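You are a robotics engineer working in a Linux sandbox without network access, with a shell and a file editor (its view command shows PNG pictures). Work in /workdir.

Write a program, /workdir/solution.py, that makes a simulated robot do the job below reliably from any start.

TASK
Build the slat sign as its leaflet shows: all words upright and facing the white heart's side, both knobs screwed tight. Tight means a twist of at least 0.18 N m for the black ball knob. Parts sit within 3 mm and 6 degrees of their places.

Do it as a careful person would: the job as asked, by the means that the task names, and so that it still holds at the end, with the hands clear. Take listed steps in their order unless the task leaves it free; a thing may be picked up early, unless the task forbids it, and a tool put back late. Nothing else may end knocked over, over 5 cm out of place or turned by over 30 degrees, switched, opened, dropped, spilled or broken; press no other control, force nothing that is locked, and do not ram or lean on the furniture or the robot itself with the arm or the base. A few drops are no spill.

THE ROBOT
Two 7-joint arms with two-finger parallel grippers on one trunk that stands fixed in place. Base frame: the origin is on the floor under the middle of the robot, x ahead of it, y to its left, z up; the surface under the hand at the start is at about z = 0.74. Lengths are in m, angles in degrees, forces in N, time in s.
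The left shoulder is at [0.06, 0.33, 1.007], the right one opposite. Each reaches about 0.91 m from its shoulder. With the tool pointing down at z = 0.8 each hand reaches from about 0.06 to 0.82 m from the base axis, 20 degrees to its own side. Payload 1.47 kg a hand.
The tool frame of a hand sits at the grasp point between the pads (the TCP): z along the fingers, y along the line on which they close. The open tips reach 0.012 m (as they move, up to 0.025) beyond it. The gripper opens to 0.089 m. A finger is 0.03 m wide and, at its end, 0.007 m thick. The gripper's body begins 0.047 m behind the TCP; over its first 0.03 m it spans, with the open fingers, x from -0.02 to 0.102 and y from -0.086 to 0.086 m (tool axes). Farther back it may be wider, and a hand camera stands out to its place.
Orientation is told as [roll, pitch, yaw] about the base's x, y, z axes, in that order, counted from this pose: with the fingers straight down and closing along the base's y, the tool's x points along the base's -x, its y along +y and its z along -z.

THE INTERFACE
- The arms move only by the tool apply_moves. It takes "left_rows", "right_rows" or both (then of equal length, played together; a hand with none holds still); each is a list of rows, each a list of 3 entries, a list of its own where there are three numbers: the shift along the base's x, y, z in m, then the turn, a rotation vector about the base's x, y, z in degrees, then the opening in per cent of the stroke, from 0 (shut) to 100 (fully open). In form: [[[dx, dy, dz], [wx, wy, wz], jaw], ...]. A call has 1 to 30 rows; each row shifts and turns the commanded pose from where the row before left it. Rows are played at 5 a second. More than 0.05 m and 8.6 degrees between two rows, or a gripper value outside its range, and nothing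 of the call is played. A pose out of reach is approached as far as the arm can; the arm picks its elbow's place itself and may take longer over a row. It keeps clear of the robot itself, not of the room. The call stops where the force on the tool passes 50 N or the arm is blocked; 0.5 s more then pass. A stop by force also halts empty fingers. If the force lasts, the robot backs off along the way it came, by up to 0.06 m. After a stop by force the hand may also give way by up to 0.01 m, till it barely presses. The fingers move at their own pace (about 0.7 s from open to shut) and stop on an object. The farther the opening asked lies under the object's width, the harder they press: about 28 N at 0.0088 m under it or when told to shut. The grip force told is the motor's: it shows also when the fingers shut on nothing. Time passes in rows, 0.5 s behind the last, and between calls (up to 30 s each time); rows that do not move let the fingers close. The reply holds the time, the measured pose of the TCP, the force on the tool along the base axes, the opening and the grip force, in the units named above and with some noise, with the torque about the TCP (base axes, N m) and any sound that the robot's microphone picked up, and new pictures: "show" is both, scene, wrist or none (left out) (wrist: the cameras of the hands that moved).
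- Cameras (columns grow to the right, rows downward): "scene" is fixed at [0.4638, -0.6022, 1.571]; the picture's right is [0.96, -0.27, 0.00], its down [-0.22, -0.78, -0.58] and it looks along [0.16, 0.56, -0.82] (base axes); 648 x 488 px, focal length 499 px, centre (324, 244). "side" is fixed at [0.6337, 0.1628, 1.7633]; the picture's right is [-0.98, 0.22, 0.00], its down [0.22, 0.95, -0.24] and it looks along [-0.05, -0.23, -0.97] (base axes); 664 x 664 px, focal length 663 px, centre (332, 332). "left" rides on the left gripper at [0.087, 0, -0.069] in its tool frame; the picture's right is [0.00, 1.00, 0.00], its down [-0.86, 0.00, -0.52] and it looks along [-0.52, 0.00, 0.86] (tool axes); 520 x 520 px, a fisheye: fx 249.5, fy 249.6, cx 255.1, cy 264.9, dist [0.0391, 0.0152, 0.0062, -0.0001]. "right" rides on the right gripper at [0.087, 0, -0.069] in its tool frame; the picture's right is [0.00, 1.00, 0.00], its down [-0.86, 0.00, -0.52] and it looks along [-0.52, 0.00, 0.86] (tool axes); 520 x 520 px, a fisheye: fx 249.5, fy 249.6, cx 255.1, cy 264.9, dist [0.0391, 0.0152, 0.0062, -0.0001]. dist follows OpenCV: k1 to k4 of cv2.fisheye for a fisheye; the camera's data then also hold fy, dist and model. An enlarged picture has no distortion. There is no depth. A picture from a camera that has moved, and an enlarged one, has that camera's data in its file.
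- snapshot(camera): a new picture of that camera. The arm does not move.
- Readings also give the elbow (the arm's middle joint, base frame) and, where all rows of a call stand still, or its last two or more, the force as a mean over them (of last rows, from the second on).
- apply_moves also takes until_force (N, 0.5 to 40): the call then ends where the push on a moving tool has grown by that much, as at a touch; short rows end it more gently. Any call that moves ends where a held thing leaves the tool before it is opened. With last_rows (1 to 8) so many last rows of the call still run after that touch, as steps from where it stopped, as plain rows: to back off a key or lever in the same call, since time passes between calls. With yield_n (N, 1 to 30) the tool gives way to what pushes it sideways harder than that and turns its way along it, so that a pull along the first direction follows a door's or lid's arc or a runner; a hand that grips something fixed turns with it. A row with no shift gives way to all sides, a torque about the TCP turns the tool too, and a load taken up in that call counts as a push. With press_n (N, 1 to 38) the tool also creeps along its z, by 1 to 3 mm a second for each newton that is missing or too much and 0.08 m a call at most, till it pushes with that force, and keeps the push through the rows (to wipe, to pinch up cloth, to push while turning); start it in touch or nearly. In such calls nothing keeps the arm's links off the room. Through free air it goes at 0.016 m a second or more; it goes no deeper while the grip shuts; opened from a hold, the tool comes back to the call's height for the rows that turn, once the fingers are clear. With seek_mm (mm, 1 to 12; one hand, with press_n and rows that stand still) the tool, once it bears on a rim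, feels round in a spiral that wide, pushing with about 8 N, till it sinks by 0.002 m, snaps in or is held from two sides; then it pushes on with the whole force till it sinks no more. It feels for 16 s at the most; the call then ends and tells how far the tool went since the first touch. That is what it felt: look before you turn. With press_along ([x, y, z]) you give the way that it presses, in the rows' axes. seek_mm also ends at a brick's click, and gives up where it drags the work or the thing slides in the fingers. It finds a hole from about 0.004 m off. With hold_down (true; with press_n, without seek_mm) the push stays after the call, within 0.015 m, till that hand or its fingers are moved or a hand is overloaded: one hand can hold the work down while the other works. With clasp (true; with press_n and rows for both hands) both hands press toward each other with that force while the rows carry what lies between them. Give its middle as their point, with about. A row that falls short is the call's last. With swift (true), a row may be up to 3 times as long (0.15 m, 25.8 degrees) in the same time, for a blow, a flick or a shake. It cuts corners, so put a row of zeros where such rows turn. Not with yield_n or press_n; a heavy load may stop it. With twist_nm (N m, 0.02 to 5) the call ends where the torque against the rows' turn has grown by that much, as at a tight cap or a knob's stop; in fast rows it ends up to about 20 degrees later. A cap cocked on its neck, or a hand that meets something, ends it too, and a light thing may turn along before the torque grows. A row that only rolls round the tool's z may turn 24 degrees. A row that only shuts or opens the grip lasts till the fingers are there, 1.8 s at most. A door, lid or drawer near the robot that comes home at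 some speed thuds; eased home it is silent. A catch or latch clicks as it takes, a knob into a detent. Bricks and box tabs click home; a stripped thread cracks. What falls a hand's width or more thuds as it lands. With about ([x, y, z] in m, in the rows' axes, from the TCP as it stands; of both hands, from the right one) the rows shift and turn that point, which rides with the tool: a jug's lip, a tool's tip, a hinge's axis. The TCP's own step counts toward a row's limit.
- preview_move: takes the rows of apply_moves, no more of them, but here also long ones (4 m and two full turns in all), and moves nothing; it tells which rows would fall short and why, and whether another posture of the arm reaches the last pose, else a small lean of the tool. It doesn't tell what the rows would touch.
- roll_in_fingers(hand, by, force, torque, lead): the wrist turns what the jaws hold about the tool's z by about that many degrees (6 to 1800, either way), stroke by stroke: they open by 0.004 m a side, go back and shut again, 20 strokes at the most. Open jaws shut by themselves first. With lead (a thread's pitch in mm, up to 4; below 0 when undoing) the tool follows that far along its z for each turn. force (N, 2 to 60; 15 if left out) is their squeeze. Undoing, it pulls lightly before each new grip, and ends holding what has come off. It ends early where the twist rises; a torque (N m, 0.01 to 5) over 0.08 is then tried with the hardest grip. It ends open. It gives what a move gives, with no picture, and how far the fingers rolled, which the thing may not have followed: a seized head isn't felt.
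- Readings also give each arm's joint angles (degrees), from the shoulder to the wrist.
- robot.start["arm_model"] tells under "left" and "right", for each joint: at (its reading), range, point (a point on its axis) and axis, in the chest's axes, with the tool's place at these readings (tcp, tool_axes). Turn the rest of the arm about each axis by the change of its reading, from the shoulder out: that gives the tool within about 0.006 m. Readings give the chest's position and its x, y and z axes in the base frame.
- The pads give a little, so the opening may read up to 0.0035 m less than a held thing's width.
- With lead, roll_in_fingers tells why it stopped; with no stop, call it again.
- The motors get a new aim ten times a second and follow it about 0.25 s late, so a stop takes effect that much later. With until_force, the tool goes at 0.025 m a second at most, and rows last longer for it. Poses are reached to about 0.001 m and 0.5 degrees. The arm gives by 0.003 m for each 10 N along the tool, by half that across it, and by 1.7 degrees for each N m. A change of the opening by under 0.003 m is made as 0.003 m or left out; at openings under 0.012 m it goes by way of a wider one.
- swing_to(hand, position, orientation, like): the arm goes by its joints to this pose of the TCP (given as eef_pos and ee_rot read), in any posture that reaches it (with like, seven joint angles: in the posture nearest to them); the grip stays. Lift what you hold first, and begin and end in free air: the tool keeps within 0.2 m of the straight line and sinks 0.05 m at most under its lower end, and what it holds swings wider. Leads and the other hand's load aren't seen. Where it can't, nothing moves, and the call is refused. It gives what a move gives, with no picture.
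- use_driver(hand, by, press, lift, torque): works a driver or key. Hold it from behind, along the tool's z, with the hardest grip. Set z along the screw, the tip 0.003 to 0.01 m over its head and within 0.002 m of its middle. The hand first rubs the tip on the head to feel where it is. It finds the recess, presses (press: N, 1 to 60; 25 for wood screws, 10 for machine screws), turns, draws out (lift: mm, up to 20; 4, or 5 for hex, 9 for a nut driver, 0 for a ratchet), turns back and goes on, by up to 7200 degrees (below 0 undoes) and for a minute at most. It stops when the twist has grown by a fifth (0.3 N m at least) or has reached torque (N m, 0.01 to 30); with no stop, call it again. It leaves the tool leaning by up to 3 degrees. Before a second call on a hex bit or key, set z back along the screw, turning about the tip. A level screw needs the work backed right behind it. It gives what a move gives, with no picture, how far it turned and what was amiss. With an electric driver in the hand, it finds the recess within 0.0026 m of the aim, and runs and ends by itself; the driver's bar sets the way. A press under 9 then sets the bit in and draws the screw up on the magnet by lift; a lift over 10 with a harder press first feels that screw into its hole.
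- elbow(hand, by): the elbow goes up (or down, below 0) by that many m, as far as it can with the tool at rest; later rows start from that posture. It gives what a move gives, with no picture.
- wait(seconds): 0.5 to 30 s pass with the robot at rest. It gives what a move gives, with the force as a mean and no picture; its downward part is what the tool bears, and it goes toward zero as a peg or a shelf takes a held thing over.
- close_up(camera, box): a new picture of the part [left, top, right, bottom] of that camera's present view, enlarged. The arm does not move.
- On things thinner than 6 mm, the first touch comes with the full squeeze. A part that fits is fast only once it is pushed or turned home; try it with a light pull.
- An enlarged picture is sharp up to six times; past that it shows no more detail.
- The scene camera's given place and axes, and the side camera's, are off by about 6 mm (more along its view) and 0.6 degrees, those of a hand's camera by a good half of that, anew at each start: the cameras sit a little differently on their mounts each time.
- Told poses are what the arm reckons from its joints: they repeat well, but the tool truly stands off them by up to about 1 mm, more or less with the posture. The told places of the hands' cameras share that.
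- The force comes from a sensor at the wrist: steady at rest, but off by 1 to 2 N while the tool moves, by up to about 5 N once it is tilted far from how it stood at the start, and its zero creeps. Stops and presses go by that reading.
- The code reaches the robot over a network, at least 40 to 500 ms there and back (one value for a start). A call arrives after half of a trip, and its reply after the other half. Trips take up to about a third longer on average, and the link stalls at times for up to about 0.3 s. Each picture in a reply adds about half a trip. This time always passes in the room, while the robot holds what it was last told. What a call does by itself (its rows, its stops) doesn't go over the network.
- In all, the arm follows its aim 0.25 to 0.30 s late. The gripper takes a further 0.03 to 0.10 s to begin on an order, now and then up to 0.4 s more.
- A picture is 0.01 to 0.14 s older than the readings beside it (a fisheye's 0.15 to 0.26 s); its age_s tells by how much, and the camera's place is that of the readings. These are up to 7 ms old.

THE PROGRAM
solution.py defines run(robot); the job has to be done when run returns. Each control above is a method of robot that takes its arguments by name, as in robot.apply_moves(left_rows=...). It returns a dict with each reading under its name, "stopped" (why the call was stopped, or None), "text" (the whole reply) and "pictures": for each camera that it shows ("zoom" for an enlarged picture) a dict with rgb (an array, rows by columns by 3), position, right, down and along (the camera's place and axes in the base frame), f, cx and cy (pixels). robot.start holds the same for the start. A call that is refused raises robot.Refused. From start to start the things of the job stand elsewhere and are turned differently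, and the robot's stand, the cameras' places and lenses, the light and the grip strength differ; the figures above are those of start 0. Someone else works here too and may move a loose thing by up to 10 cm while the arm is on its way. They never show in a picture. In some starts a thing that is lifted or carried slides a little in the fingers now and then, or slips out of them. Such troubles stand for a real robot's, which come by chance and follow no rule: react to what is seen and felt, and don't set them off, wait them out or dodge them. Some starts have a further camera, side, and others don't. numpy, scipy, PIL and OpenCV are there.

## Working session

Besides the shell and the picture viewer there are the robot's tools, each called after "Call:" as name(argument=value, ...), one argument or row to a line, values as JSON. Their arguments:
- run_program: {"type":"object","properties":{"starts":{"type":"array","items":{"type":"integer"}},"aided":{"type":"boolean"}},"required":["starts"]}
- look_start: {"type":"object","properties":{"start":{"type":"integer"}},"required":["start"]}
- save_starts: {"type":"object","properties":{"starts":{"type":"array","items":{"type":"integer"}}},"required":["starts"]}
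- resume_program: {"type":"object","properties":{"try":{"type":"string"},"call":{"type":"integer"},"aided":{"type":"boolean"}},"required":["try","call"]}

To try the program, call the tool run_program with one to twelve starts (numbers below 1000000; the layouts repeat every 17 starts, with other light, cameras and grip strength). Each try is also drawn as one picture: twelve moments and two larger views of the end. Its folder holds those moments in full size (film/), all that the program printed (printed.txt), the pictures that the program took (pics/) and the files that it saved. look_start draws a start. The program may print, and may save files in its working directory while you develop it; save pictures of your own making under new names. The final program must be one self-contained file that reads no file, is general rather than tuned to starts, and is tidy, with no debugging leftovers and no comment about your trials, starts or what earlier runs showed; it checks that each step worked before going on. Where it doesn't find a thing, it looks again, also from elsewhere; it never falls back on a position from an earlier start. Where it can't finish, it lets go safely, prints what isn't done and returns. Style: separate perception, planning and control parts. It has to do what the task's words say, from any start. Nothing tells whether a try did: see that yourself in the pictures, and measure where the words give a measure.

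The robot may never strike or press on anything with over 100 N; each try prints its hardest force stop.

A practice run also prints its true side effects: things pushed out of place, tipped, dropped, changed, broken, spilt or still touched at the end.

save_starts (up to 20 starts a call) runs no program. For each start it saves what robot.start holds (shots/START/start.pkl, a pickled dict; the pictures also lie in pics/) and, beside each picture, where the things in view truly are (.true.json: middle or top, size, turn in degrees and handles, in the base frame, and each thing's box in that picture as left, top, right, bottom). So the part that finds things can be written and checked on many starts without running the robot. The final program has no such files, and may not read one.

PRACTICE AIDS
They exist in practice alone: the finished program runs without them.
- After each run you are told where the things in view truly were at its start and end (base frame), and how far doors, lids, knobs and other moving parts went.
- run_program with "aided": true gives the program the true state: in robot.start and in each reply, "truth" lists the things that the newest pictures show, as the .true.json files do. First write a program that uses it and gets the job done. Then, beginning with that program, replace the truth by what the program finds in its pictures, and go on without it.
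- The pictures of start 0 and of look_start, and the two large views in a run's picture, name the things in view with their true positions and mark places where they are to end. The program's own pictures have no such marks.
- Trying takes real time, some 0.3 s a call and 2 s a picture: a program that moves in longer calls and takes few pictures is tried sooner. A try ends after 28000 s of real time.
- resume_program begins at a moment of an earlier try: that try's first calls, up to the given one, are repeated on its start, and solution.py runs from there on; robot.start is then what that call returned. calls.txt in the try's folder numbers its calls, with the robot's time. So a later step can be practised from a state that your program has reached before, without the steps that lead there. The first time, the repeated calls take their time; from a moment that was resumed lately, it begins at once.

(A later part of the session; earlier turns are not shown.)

```bash
cd /workdir && cat t27.py; python3 t27.py '021*'; sed -n '/== first knob/,$p' runs/021_start107/out.txt | grep "roll_\|grip\|seated" | sed -E "s/\[[^]]*\] \[[^]]*\] F\[[^]]*\]//; s/ +/ /g; s/the twist at the wrist/tw/" | cut -c1-190 | head -50
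```

```text
from dev import *
for d in sorted(glob.glob('runs/'+sys.argv[1])):
    P=[(p['n'],p['truth']) for p in stream(d+'/views.pkl')]; T=dict(P); out=[]
    end=[t for t in P[-1][1] if 'knob' in t['name']]
    for e in [e for e in end if e["centre"][2]>.9]:
        c=np.array(e['centre'])
        n0=[f[0] for f in stream(d+'/fits.pkl') if f[1]=='held' and 'knob' in f[2] and np.linalg.norm(f[4][:2,3]-c[:2])<.02][-1]
        def near(tr,k): return min([t for t in tr if k in t['name']],key=lambda t:np.linalg.norm(np.array(t['centre'])[:2]-c[:2]))['yaw']
        w=lambda a:(a+180)%360-180
        out.append((w(near(T[n0],'knob')-e['yaw']),w(near(T[n0],'post')-near(P[-1][1],'post'))))
    print(d,out)
 grip 20.7
 #416 t742 roll_ r {'by': 40, 'force': 20, 'torque': 0.15, 'lead': 1.0} M0.01 w42.0 fingers rolled: 40.0 strokes: 1
 #418 t793 roll_ r {'by': 720, 'force': 20, 'torque': 0.15, 'lead': 1.0} M0.02 w42.0 fingers rolled: 720.0 strokes: 6
 #420 t843 roll_ r {'by': 720, 'force': 20, 'torque': 0.15, 'lead': 1.0} M0.01 w42.8 fingers rolled: 720.0 strokes: 6
 #422 t901 roll_ r {'by': 720, 'force': 20, 'torque': 0.15, 'lead': 1.0} M0.01 w42.0 STOP tw rose to the torque asked for fingers rolled: 683.0 strokes: 7
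 #424 t909 roll_ r {'by': 30, 'force': 60, 'torque': 0.25, 'lead': 1.0} M0.02 w42.0 fingers rolled: 30.0 strokes: 1
 #426 t917 roll_ r {'by': 30, 'force': 60, 'torque': 0.25, 'lead': 1.0} M0.02 w42.0 fingers rolled: 30.0 strokes: 1
 #428 t924 roll_ r {'by': 30, 'force': 60, 'torque': 0.25, 'lead': 1.0} M0.01 w42.0 fingers rolled: 30.0 strokes: 1
 #430 t931 roll_ r {'by': 30, 'force': 60, 'torque': 0.25, 'lead': 1.0} M0.01 w41.6 fingers rolled: 30.0 strokes: 1
 #432 t938 roll_ r {'by': 30, 'force': 60, 'torque': 0.25, 'lead': 1.0} M0.0 w42.0 fingers rolled: 30.0 strokes: 1
 #434 t953 roll_ r {'by': 30, 'force': 60, 'torque': 0.25, 'lead': 1.0} M0.01 w41.6 fingers rolled: 30.0 strokes: 1
 #436 t961 roll_ r {'by': 30, 'force': 60, 'torque': 0.25, 'lead': 1.0} M0.0 w42.0 fingers rolled: 30.0 strokes: 1
 #438 t976 roll_ r {'by': 30, 'force': 60, 'torque': 0.25, 'lead': 1.0} M0.01 w42.0 fingers rolled: 30.0 strokes: 1
 #440 t991 roll_ r {'by': 30, 'force': 60, 'torque': 0.21, 'lead': 1.0} M0.01 w42.0 fingers rolled: 30.0 strokes: 2
 #442 t1014 roll_ r {'by': 30, 'force': 60, 'torque': 0.21, 'lead': 1.0} M0.01 w42.0 STOP tw rose to the torque asked for fingers rolled: 17.0 strokes: 2
 #444 t1030 roll_ r {'by': 30, 'force': 60, 'torque': 0.21, 'lead': 1.0} M0.01 w41.6 fingers rolled: 30.0 strokes: 2
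 #446 t1052 roll_ r {'by': 30, 'force': 60, 'torque': 0.21, 'lead': 1.0} M0.02 w42.0 STOP tw rose to the torque asked for fingers rolled: 17.0 strokes: 2
 #448 t1068 roll_ r {'by': 30, 'force': 60, 'torque': 0.21, 'lead': 1.0} M0.01 w42.0 fingers rolled: 30.0 strokes: 2
 #450 t1092 roll_ r {'by': 30, 'force': 60, 'torque': 0.21, 'lead': 1.0} M0.02 w41.6 fingers rolled: 30.0 strokes: 2
 seated first knob -0.2 0.0 False
 grip 20.8
 #466 t1125 roll_ r {'by': 40, 'force': 20, 'torque': 0.15, 'lead': 1.0} M0.01 w42.0 STOP tw rose to the torque asked for fingers rolled: 2.0 strokes: 2
 #468 t1138 roll_ r {'by': 720, 'force': 20, 'torque': 0.15, 'lead': 1.0} M0.01 w42.0 STOP tw rose to the torque asked for fingers rolled: 2.0 strokes: 2
 #470 t1145 roll_ r {'by': 30, 'force': 60, 'torque': 0.25, 'lead': 1.0} M0.02 w42.0 fingers rolled: 30.0 strokes: 1
 #472 t1152 roll_ r {'by': 30, 'force': 60, 'torque': 0.25, 'lead': 1.0} M0.01 w41.6 fingers rolled: 30.0 strokes: 1
 #474 t1167 roll_ r {'by': 30, 'force': 60, 'torque': 0.25, 'lead': 1.0} M0.01 w42.0 fingers rolled: 30.0 strokes: 1
 #476 t1174 roll_ r {'by': 30, 'force': 60, 'torque': 0.25, 'lead': 1.0} M0.02 w41.6 fingers rolled: 30.0 strokes: 1
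 #478 t1197 roll_ r {'by': 30, 'force': 60, 'torque': 0.25, 'lead': 1.0} M0.02 w42.0 fingers rolled: 30.0 strokes: 2
 #480 t1212 roll_ r {'by': 30, 'force': 60, 'torque': 0.25, 'lead': 1.0} M0.01 w41.6 fingers rolled: 30.0 strokes: 1
 #482 t1219 roll_ r {'by': 30, 'force': 60, 'torque': 0.25, 'lead': 1.0} M0.02 w41.6 fingers rolled: 30.0 strokes: 1
 #484 t1243 roll_ r {'by': 30, 'force': 60, 'torque': 0.25, 'lead': 1.0} M0.02 w42.0 fingers rolled: 30.0 strokes: 2
 #486 t1258 roll_ r {'by': 30, 'force': 60, 'torque': 0.21, 'lead': 1.0} M0.01 w41.6 fingers rolled: 30.0 strokes: 1
 #488 t1272 roll_ r {'by': 30, 'force': 60, 'torque': 0.21, 'lead': 1.0} M0.01 w42.0 STOP tw rose to the torque asked for fingers rolled: 1.0 strokes: 2
 #490 t1287 roll_ r {'by': 30, 'force': 60, 'torque': 0.21, 'lead': 1.0} M0.01 w42.0 fingers rolled: 30.0 strokes: 2
 #492 t1309 roll_ r {'by': 30, 'force': 60, 'torque': 0.21, 'lead': 1.0} M0.01 w42.0 STOP tw rose to the torque asked for fingers rolled: 2.0 strokes: 2
 #494 t1324 roll_ r {'by': 30, 'force': 60, 'torque': 0.21, 'lead': 1.0} M0.01 w42.0 STOP tw rose to the torque asked for fingers rolled: 17.0 strokes: 2
 #496 t1340 roll_ r {'by': 30, 'force': 60, 'torque': 0.21, 'lead': 1.0} M0.02 w42.0 fingers rolled: 30.0 strokes: 2
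 seated first knob -0.8 0.0 False
 grip 20.5
 #512 t1372 roll_ r {'by': 40, 'force': 20, 'torque': 0.15, 'lead': 1.0} M0.01 w42.0 STOP tw rose to the torque asked for fingers rolled: 1.0 strokes: 2
 #514 t1385 roll_ r {'by': 720, 'force': 20, 'torque': 0.15, 'lead': 1.0} M0.01 w42.0 STOP tw rose to the torque asked for fingers rolled: 1.0 strokes: 2
 #516 t1401 roll_ r {'by': 30, 'force': 60, 'torque': 0.25, 'lead': 1.0} M0.02 w41.6 fingers rolled: 30.0 strokes: 2
 #518 t1416 roll_ r {'by': 30, 'force': 60, 'torque': 0.25, 'lead': 1.0} M0.02 w42.0 fingers rolled: 30.0 strokes: 1
 #520 t1424 roll_ r {'by': 30, 'force': 60, 'torque': 0.25, 'lead': 1.0} M0.01 w42.0 fingers rolled: 30.0 strokes: 1
 #522 t1448 roll_ r {'by': 30, 'force': 60, 'torque': 0.25, 'lead': 1.0} M0.03 w42.0 fingers rolled: 30.0 strokes: 2
 #524 t1463 roll_ r {'by': 30, 'force': 60, 'torque': 0.25, 'lead': 1.0} M0.01 w41.6 fingers rolled: 30.0 strokes: 1
 #526 t1470 roll_ r {'by': 30, 'force': 60, 'torque': 0.25, 'lead': 1.0} M0.02 w41.6 fingers rolled: 30.0 strokes: 1
 #528 t1494 roll_ r {'by': 30, 'force': 60, 'torque': 0.25, 'lead': 1.0} M0.03 w42.0 fingers rolled: 30.0 strokes: 2
 #530 t1509 roll_ r {'by': 30, 'force': 60, 'torque': 0.25, 'lead': 1.0} M0.02 w41.6 fingers rolled: 30.0 strokes: 1
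 #532 t1517 roll_ r {'by': 30, 'force': 60, 'torque': 0.21, 'lead': 1.0} M0.02 w42.0 fingers rolled: 30.0 strokes: 1Traceback (most recent call last):
  File "/workdir/t27.py", line 4, in <module>
    end=[t for t in P[-1][1] if 'knob' in t['name']]
                    ~~~~~^^^
TypeError: 'NoneType' object is not iterable
```

```bash
cd /workdir && cat runs/021_start107/printed.txt | head -3; ls runs/021_start107 runs/021_start107/film runs/021_start107/pics | head -40; sed -n '/== first knob/,/roll_/p' runs/021_start107/out.txt | head -48 | tail -30 | cut -c1-170
```

```text
runs/021_start107:
calls.txt
film
film.png
fits.pkl
out.txt
pics
printed.txt
solution.py
views.pkl

runs/021_start107/film:
00_0s.png
01_87s.png
02_178s.png
03_282s.png
04_584s.png
05_953s.png
06_1340s.png
07_1662s.png
08_2279s.png
09_2801s.png
10_3677s.png
11_3938s.png

runs/021_start107/pics:
000_left.json
000_left.png
000_right.json
000_right.png
000_scene.json
000_scene.png
000_side.json
000_side.png
001_left.json
001_left.png
002_right.json
002_right.png
007_left.json
007_left.png
   #397 t708 apply r  [ 560.  -255.3  840.6] [-0.2, -0.1, 120.2] F[0.1, 0.3, 0.0] M0.01 w39.6  
  refit #398 first knob [ 559.7 -255.6  762.8] y0.0 T0.0 ch 0.3mm 0.0deg o0.94 d0.84 f1.00 
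   #399 t709 apply r  [ 560.1 -254.5  830.5] [-0.2, -0.1, 120.2] F[0.0, 0.8, 0.1] M0.01 w39.6  
   #400 t712 apply r {'until_force': 6} [ 559.8 -255.2  781.1] [-0.2, -0.1, 120.2] F[0.0, 0.5, 0.2] M0.01 w39.6  
   #401 t713 apply r  [ 559.8 -255.2  781.1] [-0.2, -0.1, 120.2] F[0.0, 0.6, 0.3] M0.0 w27.9  
      grip 20.7
   #402 t714 apply r  [ 559.8 -255.2  801.2] [-0.2, -0.1, 120.2] F[0.0, 0.6, -0.2] M0.01 w27.9  
   #403 t718 apply r  [ 559.8 -255.  1018. ] [-0.1, -0.1, 120.2] F[-0.1, 0.4, -0.1] M0.0 w27.9  
   #404 t720 swing r  [ 460.4 -184.4 1017.8] [-0.1, -0.1, -129.7] F[0.3, 0.7, 0.1] M0.0 w27.9  
   #405 t722 apply r  [ 459.6 -185.2 1017.6] [-0.1, -0.1, -129.8] F[0.1, 0.7, 0.1] M0.01 w27.9  
   shows [48.0, 18.0, 28.0, 87.0]
      evidence [0.39 0.8  0.8 ] 0.8
  held #407 first knob [ 460.3 -184.4 1000.1] y110.2 T0.1 ch 1.2mm 0.0deg o0.88 d0.80 f1.00 
      in hand [ 0.1 -0.5  1.1][0. 0. 0.]
   #408 t724 swing r  [ 534.1 -157.1 1016.3] [-0.1, -0.2, -129.8] F[0.0, 0.8, -0.3] M0.01 w27.9  
   #409 t726 apply r  [ 533.9 -157.2  979.8] [-0.1, -0.1, -129.8] F[0.2, 0.5, 0.2] M0.0 w27.9  
      evidence [0.14 0.68 0.68] 0.81
  held #410 first knob [ 535.4 -156.1  958.6] y110.2 T0.0 ch 3.9mm 0.0deg o0.89 d0.81 f1.00 
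      in hand [ 0.3 -0.5 -3.8][0. 0. 0.]
   #411 t728 apply r {'until_force': 6} [ 538.  -160.4  964.5] [-0.1, -0.1, -129.8] F[-0.2, 0.8, 0.2] M0.0 w27.9  
      home [-0.3 -0.3 -0. ]
   #412 t730 apply r {'until_force': 3.5} [ 537.9 -160.4  960.6] [-0.1, -0.1, -129.8] F[0.1, 0.7, 0.7] M0.01 w27.9 STOP stopped in row 7 (right hand): the force on the to
   tap sunk -1.6
   #413 t732 apply r  [ 537.8 -160.6  965.2] [-0.1, -0.1, -129.8] F[-0.2, 0.5, 0.1] M0.0 w27.9  
   #414 t733 apply r {'until_force': 6} [ 533.4 -157.9  964.4] [-0.1, -0.1, -129.3] F[0.1, 0.6, 0.1] M0.0 w27.9  
      home [ 0.5  0.4 -0. ]
   #415 t736 apply r {'until_force': 3.5} [ 534.  -157.6  955.5] [-0.1, -0.1, -129.3] F[0.0, 0.2, 2.5] M0.0 w27.9  
   tap sunk 3.5
   #416 t742 roll_ r {'by': 40, 'force': 20, 'torque': 0.15, 'lead': 1.0} [ 533.3 -157.6  954. ] [-0.2, 0.1, -169.3] F[-0.1, 0.8, 0.2] M0.01 w42.0  fingers rolled: 40.0 s
== first knob t 1897.7 real 2198
```

```bash
cd /workdir && sed -n '/== second knob/,/roll_/p' runs/021_start112/out.txt | grep -v "home\|apply .  \[" | sed -E "s/STOP.*/STOP/; s/ +/ /g" | cut -c1-170 | sed -n 1,75p
```

```text
== second knob t 1281.7 real 1511
 #487 t1285 swing r [ 427.7 -174.2 1014.7] [0.2, 0.1, -158.3] F[-0.2, -0.3, -0.4] M0.02 w88.7 
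 #490 t1290 swing r [ 399.2 -379.2 1014.9] [0.1, -0.2, 141.9] F[-0.2, -0.3, -0.3] M0.03 w88.7 
 #493 t1295 swing r [ 671.8 -270.2 1014.7] [0.1, -0.2, 141.9] F[-0.5, -0.3, -0.4] M0.02 w88.7 
knob variants (0.92, 0) [(0.65, 180), (0.56, 48)]
 exam #495 second knob [ 571.9 -300.2 762.8] y-0.6 T0.0 ch 1.0mm 0.6deg o0.98 d0.90 f1.00 
 #496 t1303 swing r [ 412.3 119.4 1095.3] [-0.3, 0.0, 77.3] F[-0.1, -0.3, -0.1] M0.03 w88.7 
 #499 t1308 swing r [ 624.1 -55.4 1094.5] [-0.1, -0.2, 142.0] F[-0.3, -0.2, -0.4] M0.03 w88.7 
 refit #501 foot [559.2 -3.7 768.7] y76.9 T0.0 ch 0.3mm 0.1deg o0.94 d0.85 f0.96 
 refit #501 first post [537.7 -96.3 846.7] y72.8 T0.0 ch 0.1mm 4.1deg o0.89 d0.81 f0.97 
 refit #501 second post [580. 88.9 846.7] y-103.4 T0.6 ch 0.2mm 0.7deg o0.74 d0.84 f0.89 
 #502 t1313 swing r [ 571.2 -300.4 1009.7] [0.0, -0.2, 90.3] F[-0.1, -0.1, -0.1] M0.03 w88.7 
 refit #504 second knob [ 572.2 -299.8 762.8] y-0.0 T0.0 ch 0.5mm 0.0deg o0.93 d0.84 f1.00 
 #506 t1321 apply r {'until_force': 6} [ 572. -299.8 780.4] [0.1, -0.1, 89.8] F[0.1, -0.2, -0.1] M0.03 w39.7 
 grip 27.7
 #510 t1331 swing r [ 500.9 107.6 1016.6] [-0.1, 0.0, -102.9] F[-0.2, -0.4, -0.2] M0.03 w27.5 
 shows [8.0, 0.0, 78.0, 66.0, 0.0]
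 evidence [0.29 0.31 0.31] 0.77
 held #513 second knob [ 501.4 107.7 1004.2] y167.5 T0.2 ch 5.2mm 0.0deg o0.87 d0.77 f1.00 
 in hand [-0.3 -0.4 5.2][0. 0. 0.]
 #514 t1335 swing r [ 578.7 89.1 1011.9] [-0.2, 0.0, -102.4] F[0.1, -0.1, -0.5] M0.03 w27.5 
 evidence [0.75 0.76 0.76] 0.76
 held #516 second knob [578.7 88.8 962.4] y167.6 T0.3 ch 0.0mm 0.0deg o0.87 d0.75 f1.00 
 in hand [-0. 0. 0.][0. 0. 0.]
 #517 t1340 apply r {'until_force': 6} [583.3 87.5 955.5] [-0.2, 0.0, -102.4] F[-0.1, -0.3, -0.4] M0.03 w27.5 
 #518 t1343 apply r {'until_force': 3.5} [584.2 87.5 951.4] [-0.2, -0.1, -102.4] F[0.0, -0.4, 0.3] M0.03 w27.5 STOP
 tap sunk -1.1
 #520 t1346 apply r {'until_force': 6} [578.6 88.8 954.8] [0.2, 0.3, -103.0] F[-0.1, -0.3, -0.4] M0.03 w27.5 
 #521 t1348 apply r {'until_force': 3.5} [578.3 88.8 951.4] [0.2, 0.3, -103.0] F[0.1, -0.2, 0.3] M0.03 w27.5 STOP
 tap sunk -1.1
 #523 t1352 apply r {'until_force': 6} [577.7 88.5 955.5] [-0.2, 0.0, -102.5] F[-0.1, -0.2, -0.3] M0.03 w27.5 
 #524 t1354 apply r {'until_force': 3.5} [578.1 88.7 951.3] [-0.2, -0.1, -102.5] F[-0.3, -0.2, 0.3] M0.03 w27.5 STOP
 tap sunk -1.0
 #526 t1357 apply r {'until_force': 6} [579.1 88.2 955.3] [-0.2, -0.1, -102.5] F[-0.1, -0.3, -0.6] M0.03 w27.5 
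 #528 t1361 apply r {'until_force': 3.5} [580.4 88.7 951.4] [-0.2, -0.1, -102.5] F[-0.3, -0.3, 0.3] M0.03 w27.5 STOP
 tap sunk -1.1
 #530 t1364 apply r {'until_force': 6} [578.6 89.8 955.7] [0.5, -0.1, -102.5] F[0.0, -0.3, -0.5] M0.03 w27.5 
 #531 t1367 apply r {'until_force': 3.5} [578.8 89.9 951.4] [0.5, -0.1, -102.5] F[-0.3, -0.3, 0.6] M0.03 w27.5 STOP
 tap sunk -1.1
 #533 t1370 apply r {'until_force': 6} [578.2 87.2 954.9] [-0.2, 0.0, -103.0] F[0.0, -0.1, -0.3] M0.03 w27.5 
 #534 t1372 apply r {'until_force': 3.5} [578.8 87.4 951.6] [-0.2, -0.1, -103.0] F[0.1, -0.1, 0.4] M0.02 w27.5 STOP
 tap sunk -1.3
 #536 t1376 apply r {'until_force': 6} [578.1 88.7 954.7] [0.1, 0.2, -97.7] F[-0.1, -0.3, -0.2] M0.03 w27.5 
 #538 t1380 apply r {'until_force': 3.5} [579.5 88.8 951.2] [0.1, 0.2, -97.7] F[-0.1, -0.3, 0.5] M0.03 w27.5 STOP
 tap sunk -0.9
 #540 t1383 apply r {'until_force': 6} [577.9 88.4 954.9] [0.1, 0.1, -107.2] F[0.0, -0.3, -0.2] M0.03 w27.5 
 #542 t1387 apply r {'until_force': 3.5} [579.3 89.3 951.3] [0.1, 0.1, -107.2] F[-0.3, -0.3, 0.5] M0.03 w27.5 STOP
 tap sunk -1.0
 #544 t1390 apply r {'until_force': 6} [577.6 89.2 955.1] [-0.2, -0.1, -98.2] F[-0.1, -0.3, -0.4] M0.03 w27.5 
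 #546 t1394 apply r {'until_force': 3.5} [578.9 90. 951.3] [-0.2, -0.2, -98.2] F[-0.3, -0.3, 0.5] M0.03 w27.5 STOP
 tap sunk -1.0
 #548 t1397 apply r {'until_force': 6} [578.7 87.6 955.3] [0.2, 0.2, -98.2] F[-0.2, -0.2, -0.2] M0.03 w27.5 
 #550 t1401 apply r {'until_force': 3.5} [580.1 87.3 951.2] [0.2, 0.2, -98.2] F[0.0, 0.2, 0.3] M0.02 w27.5 STOP
 tap sunk -0.9
 #552 t1405 apply r {'until_force': 6} [580.2 89.7 955.3] [-0.1, -0.1, -106.9] F[-0.1, -0.2, -0.4] M0.02 w27.5 
 #553 t1407 apply r {'until_force': 3.5} [580.2 89.6 951.3] [-0.1, -0.2, -106.9] F[-0.4, -0.3, 0.9] M0.02 w27.5 STOP
 tap sunk -1.0
 #555 t1410 apply r {'until_force': 6} [577.4 88.1 955.2] [-0.1, -0.1, -107.4] F[0.0, 0.0, -0.3] M0.03 w27.5 
 #556 t1413 apply r {'until_force': 3.5} [577.4 88. 951.2] [-0.1, -0.1, -107.4] F[-0.5, -0.2, 0.4] M0.03 w27.5 STOP
 tap sunk -0.9
 #559 t1417 swing r [ 500.9 106.3 1011.1] [0.0, 0.1, -102.8] F[-0.2, 0.2, -0.4] M0.03 w27.5 
 shows [8.0, 0.0, 51.0, 61.0, 0.0]
 evidence [0.77 0.77 0.77] 0.77
 held #562 second knob [500.9 106.7 999. ] y167.2 T0.2 ch 0.1mm 0.0deg o0.87 d0.77 f1.00 
 in hand [ 0. 0. -0.][0. 0. 0.]
 #563 t1421 swing r [ 579.1 88.7 1011.8] [0.0, 0.1, -102.8] F[-0.4, 0.0, -0.7] M0.02 w27.5 
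 evidence [0.76 0.77 0.77] 0.77
 held #565 second knob [578.7 89.3 962.7] y167.2 T0.1 ch 0.0mm 0.0deg o0.87 d0.76 f1.00 
 in hand [-0. 0. 0.][0. 0. 0.]
 #566 t1427 apply r {'until_force': 6} [583.3 87.7 956. ] [0.0, 0.1, -102.8] F[-0.1, 0.0, -0.3] M0.03 w27.5 
 #567 t1430 apply r {'until_force': 3.5} [583. 87.8 946.5] [0.0, 0.1, -102.8] F[-0.5, -0.2, 2.6] M0.02 w27.5 
 tap sunk 3.8
 #569 t1433 apply r {'until_force': 6} [578.8 88.6 955.7] [0.0, 0.1, -102.8] F[0.0, -0.1, -0.3] M0.03 w27.5 
 #570 t1436 apply r {'until_force': 3.5} [578.8 88.9 951.4] [0.0, 0.1, -102.8] F[-0.3, -0.3, 0.5] M0.03 w27.5 STOP
 tap sunk -1.1
```

```bash
cd /workdir && sed -n '/#570 t/,/roll_/p' runs/021_start112/out.txt | grep -v "home\|apply .  \[\|swing\|until_force': 6" | sed -E "s/STOP.*/STOP/; s/ +/ /g" | cut -c1-170; cat vf.py; python3 vf.py 021_start112 501 760
```

```text
 #570 t1436 apply r {'until_force': 3.5} [578.8 88.9 951.4] [0.0, 0.1, -102.8] F[-0.3, -0.3, 0.5] M0.03 w27.5 STOP
 tap sunk -1.1
 #574 t1443 apply r {'until_force': 3.5} [576.5 89.8 951.6] [0.0, 0.1, -102.3] F[0.2, -0.1, 0.8] M0.03 w27.5 STOP
 tap sunk -1.3
 #577 t1449 apply r {'until_force': 3.5} [580.7 87.9 951.2] [0.0, 0.1, -102.8] F[0.0, -0.2, 0.3] M0.03 w27.5 STOP
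 tap sunk -0.9
 #580 t1454 apply r {'until_force': 3.5} [579.2 91. 951.6] [0.0, 0.1, -102.8] F[-0.1, -0.3, 0.6] M0.03 w27.5 STOP
 tap sunk -1.3
 #583 t1460 apply r {'until_force': 3.5} [578.2 86.1 951.1] [0.0, -0.6, -102.3] F[0.1, -0.5, 0.6] M0.03 w27.5 STOP
 tap sunk -0.8
 #586 t1466 apply r {'until_force': 3.5} [579.3 89.2 951.4] [0.0, 0.2, -93.5] F[-0.4, -0.1, 0.6] M0.03 w27.5 STOP
 tap sunk -1.1
 #590 t1474 apply r {'until_force': 3.5} [578.9 89.2 951.5] [0.0, 0.2, -111.7] F[-0.4, -0.4, 0.4] M0.03 w27.5 STOP
 tap sunk -1.2
 #593 t1480 apply r {'until_force': 3.5} [577.4 91.1 951.4] [0.2, -0.1, -93.8] F[-0.1, -0.2, 0.6] M0.03 w27.5 STOP
 tap sunk -1.1
 #596 t1485 apply r {'until_force': 3.5} [580.5 85.8 951.2] [-0.2, -0.4, -93.3] F[-0.1, -0.3, 0.6] M0.03 w27.5 STOP
 tap sunk -0.9
 #599 t1491 apply r {'until_force': 3.5} [581.6 90.5 951.5] [-0.1, 0.3, -111.6] F[-0.2, -0.3, 0.7] M0.03 w27.5 STOP
 tap sunk -1.2
 #602 t1497 apply r {'until_force': 3.5} [575.9 87.1 951.1] [0.3, 0.0, -112.1] F[-0.1, -0.2, 0.5] M0.03 w27.5 STOP
 tap sunk -0.8
Setback: the second knob doesn't go in.
 #608 t1516 apply r {'until_force': 7} [408.7 11.1 785.5] [-0.1, 0.0, 90.1] F[0.3, -0.2, -0.1] M0.03 w27.5 
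 #609 t1520 apply r {'until_force': 7} [408.5 11.1 775.9] [-0.1, 0.0, 90.1] F[0.1, -0.3, 0.5] M0.04 w27.5 STOP
 found #644 foot [561.1 -1.4 768.3] y76.4 T0.0 ch 3.0mm 0.5deg o0.98 d0.77 f0.92 
 found #644 second knob [408. 11.3 760.3] y0.0 T0.0 ch 0.0mm 0.0deg o0.99 d0.72 f1.00 
== second knob t 1578.8 real 1836
knob variants (0.9, 2) [(0.66, 179), (0.57, 134)]
 exam #654 second knob [407.8 11.8 763.3] y4.8 T0.0 ch 3.1mm 4.8deg o0.97 d0.69 f1.00 
 refit #660 foot [560.7 -0.7 770.1] y76.5 T0.0 ch 2.0mm 0.0deg o0.94 d0.79 f0.95 
 refit #660 first post [539. -93. 848.1] y73.7 T0.2 ch 0.5mm 2.8deg o0.93 d0.90 f0.91 
 refit #660 second post [583. 91.6 847.4] y-103.6 T0.4 ch 0.8mm 0.4deg o0.81 d0.76 f0.90 
 refit #663 second knob [408. 11.4 763.3] y-0.0 T0.0 ch 0.5mm 0.0deg o0.94 d0.87 f1.00 
 grip 27.7
 shows [45.0, 45.0, 78.0, 90.0, 4.0]
 evidence [0.67 0.72 0.72] 0.72
 held #672 second knob [505.6 110.1 999.7] y-13.5 T0.3 ch 0.7mm 0.0deg o0.82 d0.72 f1.00 
 in hand [-0.5 -0.2 0.4][0. 0. 0.]
 evidence [0.76 0.76 0.76] 0.76
 held #675 second knob [583.8 91.1 964.4] y-13.5 T0.3 ch 0.0mm 0.0deg o0.85 d0.76 f1.00 
 in hand [-0. 0. 0.][0. 0. 0.]
 #677 t1654 apply l {'until_force': 3.5} [579.7 92.4 956.6] [0.2, 0.1, 76.4] F[0.7, -0.6, 1.0] M-0.01 w27.5 STOP
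 tap sunk -0.3
 #680 t1661 apply l {'until_force': 3.5} [584. 91.2 951.3] [-0.2, -0.2, 76.4] F[0.5, -0.2, 0.8] M0.0 w27.5 STOP
 tap sunk 5.0
 #681 t1666 roll_ l {'by': 40, 'force': 20, 'torque': 0.15, 'lead': 1.0} [583.8 91.2 951.2] [-0.2, -0.1, 36.6] F[0.8, -0.8, 0.2] M0.0 w41.5 fingers rolled: 40.0 strokes: 
from dev import *
# usage: vf.py run n1,n2,... [size]: shows the views just before the fits at call numbers, with the fits drawn
d=sys.argv[1]; ns=list(map(int,sys.argv[2].split(','))); size=int(sys.argv[3]) if len(sys.argv)>3 else 520
F=list(stream(f'runs/{d}/fits.pkl')); allv=[p['n'] for p in stream(f'runs/{d}/views.pkl')]; fn=sorted({f[0] for f in F}); ims=[]
for n in ns:
    prev=max([m for m in fn if m<n]+[0]); V=loadviews(d,[k for k in allv if prev<k<=n][-4:])
    for v in V.values():
        im=None
        for f in F:
            if f[0]==n: im=draw(v,shape_of(f[2]),f[4],sc=size/v.rgb.shape[0],im=im)
        ims.append(lab(im,v.n))
save('v/a.png',mont(ims,min(len(ims),1560//size)))
```

View /workdir/v/a.png

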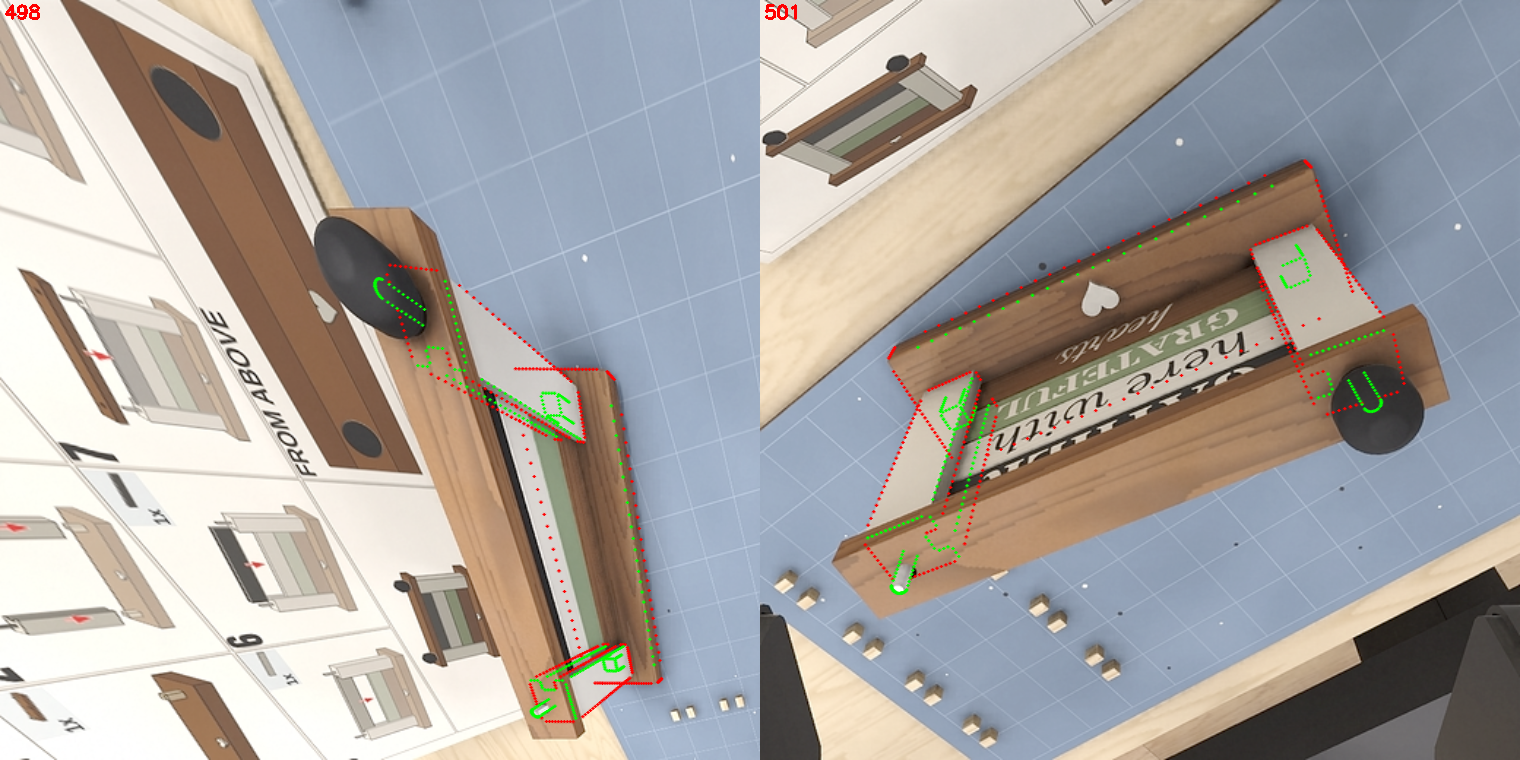

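```bash
cd /workdir && sed -n '/== green slat/,$p' runs/021_start105/out.txt | grep -v "found.*\(knob\|rail\|foot\|black\)\|w88\.\|w89\.\|home" | sed -E "s/STOP.*/STOP/; s/ +/ /g" | cut -c1-170; python3 vf.py 021_start105 $(grep "exam.*green" runs/021_start105/out.txt | tail -1 | sed -E 's/.*#([0-9]+).*/\1/') 760
```

```text
== green slat t 345.4 real 589
word matches [0.34 0. 0.92 0. ]
 exam #193 green slat [316.7 107.4 746.8] y107.1 T101.5 ch 0.8mm 179.4deg o0.90 d0.68 f0.91 
 via green slat left [1. 0. 0.] [0.43 0.06]
 #195 t381 apply l [306.3 82.1 831.9] [14.6, -37.9, -81.3] F[-0.7, 0.6, 0.2] M0.04 w43.7 
 refit #196 green slat [317.6 105.7 746.8] y107.0 T101.5 ch 1.8mm 0.1deg o0.74 d0.67 f0.89 
 #197 t382 apply l [309.1 81.5 822.2] [14.6, -38.0, -81.3] F[-0.8, 0.5, 0.1] M0.05 w43.7 
 #198 t385 apply l {'until_force': 6} [318.5 84.7 773.3] [14.6, -38.0, -81.2] F[-0.6, 0.6, -0.1] M0.02 w43.7 
 #199 t386 apply l [318.5 84.8 773.4] [14.6, -37.9, -81.2] F[-0.6, 0.7, 0.2] M0.03 w31.9 
 grip 20.6
 #200 t388 apply l [319.1 84.6 792.7] [14.6, -37.9, -81.3] F[-0.8, 0.5, -0.4] M0.05 w31.9 
 #201 t391 apply l [ 319. 84.8 1025. ] [14.7, -37.9, -81.3] F[-0.9, 0.5, -0.4] M0.04 w31.9 
 #202 t394 swing l [ 409. 73.2 1048.3] [0.1, 54.9, 150.2] F[-0.8, 0.8, 0.0] M-0.03 w31.9 
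 #203 t397 apply l [409.4 73.1 880.1] [0.5, 55.1, 150.4] F[-0.6, 0.9, 0.3] M-0.04 w0.0 STOP
Setback: the left hand didn't get there: stopped in row 9 (left hand): the held thing left the tool; the commanded pose is now the measured one.
 #204 t399 apply l [409.2 72.9 880.3] [0.5, 55.2, 150.4] F[-0.7, 0.7, 0.3] M-0.04 w0.0 
 #205 t400 apply l [409.2 72.9 880.3] [0.5, 55.2, 150.4] F[-0.7, 0.7, 0.2] M-0.03 w43.9 
 #206 t402 apply l [409.8 73.7 940.4] [0.3, 55.2, 150.3] F[-0.9, 0.7, 0.1] M-0.02 w43.7 
 #207 t404 apply l [ 408.9 73.7 1011.2] [0.4, 55.1, 150.4] F[-0.6, 0.8, 0.2] M-0.04 w43.7 
 #208 t408 swing l [ 460.2 380.3 1039.5] [0.0, 0.1, 40.2] F[0.2, -0.1, -0.4] M0.02 w43.7 
 found #239 green slat [526.7 70.7 765.8] y-169.4 T84.4 ch 0.0mm 0.0deg o0.89 d0.76 f0.91 
 found #239 white slat [409.8 275.5 765.5] y-89.9 T0.1 ch 0.0mm 0.1deg o0.96 d0.84 f0.96 
== green slat t 453.2 real 729
word matches [0. 0.93 0. 0.33]
 exam #246 green slat [526.6 70.8 765.7] y10.6 T93.1 ch 0.2mm 179.9deg o0.96 d0.89 f0.93 
 via green slat right [-1. 0. 0.] [0.43 0.06]
 #249 t507 apply r [520.3 74.1 847.1] [4.3, 43.1, -166.9] F[0.5, 0.4, 0.4] M-0.04 w44.4 
 refit #250 green slat [527.6 70.4 765.7] y10.6 T93.1 ch 1.1mm 0.0deg o0.92 d0.92 f0.91 
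 #251 t508 apply r [521.4 73.6 836.7] [4.4, 43.2, -166.9] F[0.5, 0.6, 0.3] M-0.05 w44.4 
 #252 t511 apply r {'until_force': 6} [521.7 70.5 786.9] [4.4, 43.1, -166.9] F[0.4, 0.3, 0.3] M-0.02 w43.9 
 #253 t513 apply r [521.6 70.6 787.1] [4.3, 43.2, -166.9] F[0.4, 0.4, 0.0] M-0.03 w31.9 
 grip 20.7
 #254 t514 apply r [521.2 69.8 806.5] [4.3, 43.1, -166.9] F[0.7, 0.4, -0.1] M-0.03 w31.9 
 #255 t517 apply r [ 521.6 70.3 1024.6] [4.3, 43.1, -166.9] F[0.5, 0.5, 0.0] M-0.05 w31.9 
 #256 t521 swing r [ 431.3 38.5 1073.8] [-0.1, -54.7, 90.2] F[0.4, 0.0, 0.5] M0.05 w31.9 
 #257 t524 apply r [431.4 38.7 877.3] [0.4, -55.0, 89.8] F[0.7, 0.3, 0.1] M0.08 w31.9 
 evidence [0.77 0.86 0.89] 0.89
 held #258 green slat [430.5 60.6 875.1] y-94.8 T90.1 ch 0.8mm 0.7deg o0.84 d0.89 f0.90 
 in hand [-0.5 -0.4 -0.5][-0.1 -0.2 -0.7]
 #259 t528 apply r {'until_force': 6} [431.1 38.6 842.1] [0.4, -55.7, 89.8] F[0.2, 0.5, -0.2] M0.03 w31.9 
 #260 t530 apply r {'until_force': 3} [431.3 38.6 837.1] [0.4, -55.7, 89.8] F[0.4, 0.7, 0.8] M0.04 w31.9 STOP
 #261 t532 apply r [431.3 38.6 837. ] [0.4, -55.7, 89.8] F[0.5, 0.5, 0.4] M0.06 w43.9 
 #262 t534 apply r [430.8 38.3 896.7] [0.4, -55.7, 89.7] F[0.3, 0.5, 0.2] M0.03 w43.9 
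 #263 t535 apply r [ 431.6 38. 1036.3] [0.4, -55.6, 89.6] F[0.5, 0.4, 0.0] M0.06 w43.9 
 #264 t538 swing r [ 442. 164.3 1084.6] [-0.1, -0.1, -150.6] F[0.4, 0.8, -0.5] M0.0 w43.9 
 exam #269 green slat [425.5 75. 851.7] y-118.6 T91.3 ch 22.8mm 5.9deg o0.33 d0.22 f0.17 
Setback: the green slat isn't where it was.
 found #301 green slat [436.4 157.8 751.8] y-93.8 T91.7 ch 0.0mm 1.7deg o0.93 d0.78 f0.91 
 found #301 white slat [407.7 275.5 765.8] y90.0 T12.1 ch 0.0mm 12.1deg o0.88 d0.79 f0.98 
== green slat t 594.3 real 889
word matches [0.92 0. 0.33 0. ]
 exam #308 green slat [436.3 157.5 753.1] y-93.8 T90.0 ch 1.3mm 180.0deg o0.95 d0.92 f0.93 
 via green slat right [1. 0. 0.] [0.43 0.06]
 #311 t648 apply r [436. 154.8 838.3] [0.0, 34.9, -93.9] F[0.5, 0.0, 0.3] M0.04 w43.7 
 refit #312 green slat [436.6 158.5 753.1] y-93.8 T90.0 ch 1.1mm 0.0deg o0.93 d0.93 f0.91 
 #313 t649 apply r [436.5 155.4 829.3] [0.0, 34.9, -93.8] F[0.5, 0.5, 0.2] M0.04 w43.9 
 #314 t652 apply r {'until_force': 6} [436.1 156. 778.9] [0.0, 34.9, -93.9] F[0.5, 0.2, 0.1] M0.04 w43.7 
 #315 t653 apply r [436.2 156. 779. ] [0.1, 34.9, -93.9] F[0.4, 0.2, 0.2] M0.04 w31.9 
 grip 21.1
 #316 t655 apply r [436.8 156.2 799.2] [0.0, 34.9, -93.9] F[0.4, 0.2, 0.2] M0.03 w31.9 
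 #317 t656 apply r [436.5 155.8 898.6] [0.1, 34.9, -93.9] F[0.6, 0.5, -0.1] M0.05 w0.0 STOP
Setback: the right hand didn't get there: stopped in row 6 (right hand): the held thing left the tool; the commanded pose is now the measured one.
 #318 t658 apply r [436.5 155.9 898.6] [0.1, 35.0, -93.9] F[0.0, 0.3, 0.2] M0.0 w0.0 
 #319 t660 apply r [436.5 155.9 898.6] [0.1, 35.0, -93.9] F[0.1, 0.2, 0.3] M0.0 w43.7 
 #320 t661 apply r [436.1 155.6 958.5] [0.1, 34.9, -93.9] F[0.4, 0.1, -0.1] M0.03 w43.7 
 #321 t662 apply r [ 435.7 155.4 1013.1] [0.0, 34.9, -93.9] F[1.0, 0.1, -0.1] M0.08 w43.7 
 #323 t668 swing r [ 399.5 -100.5 1040.2] [0.2, 0.0, -10.0] F[0.1, 0.4, 0.4] M-0.01 w43.7 
 found #353 green slat [426. 158.3 759.8] y76.9 T51.3 ch 0.0mm 0.0deg o0.92 d0.72 f0.90 
 found #353 white slat [407.6 275.5 765.1] y-89.9 T12.2 ch 0.0mm 12.2deg o0.95 d0.86 f0.99 
== green slat t 709.3 real 1005
word matches [0. 0.92 0. 0.33]
 exam #360 green slat [424.5 158.2 758.6] y-103.0 T112.8 ch 1.9mm 179.1deg o0.77 d0.75 f0.89 
Setback: no hand can take the green slat.
 found #392 green slat [424.7 158. 757.6] y77.1 T111.7 ch 0.0mm 0.0deg o0.84 d0.66 f0.90 
 found #392 white slat [407.6 275.1 765.3] y-90.0 T11.8 ch 0.0mm 11.8deg o0.95 d0.85 f0.96 
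== green slat t 791.0 real 1096
word matches [0.34 0. 0.93 0. ]
 exam #399 green slat [424.5 158.2 758.4] y-102.9 T112.6 ch 0.9mm 179.9deg o0.90 d0.78 f0.89 
Setback: no hand can take the green slat.
 found #431 green slat [424.9 158.3 757.1] y77.1 T113.4 ch 0.0mm 0.0deg o0.80 d0.68 f0.91 
 found #431 white slat [407.7 275.6 765.8] y-89.9 T12.1 ch 0.0mm 12.1deg o0.89 d0.81 f0.92 
== green slat t 872.8 real 1185
word matches [0.33 0. 0.93 0. ]
 exam #438 green slat [424.4 158.2 757.9] y-103.0 T112.4 ch 0.9mm 179.7deg o0.98 d0.83 f0.89 
Setback: no hand can take the green slat.
The sign isn't finished. Not in place: green slat, white slat, black slat, rail, first knob, second knob.
```

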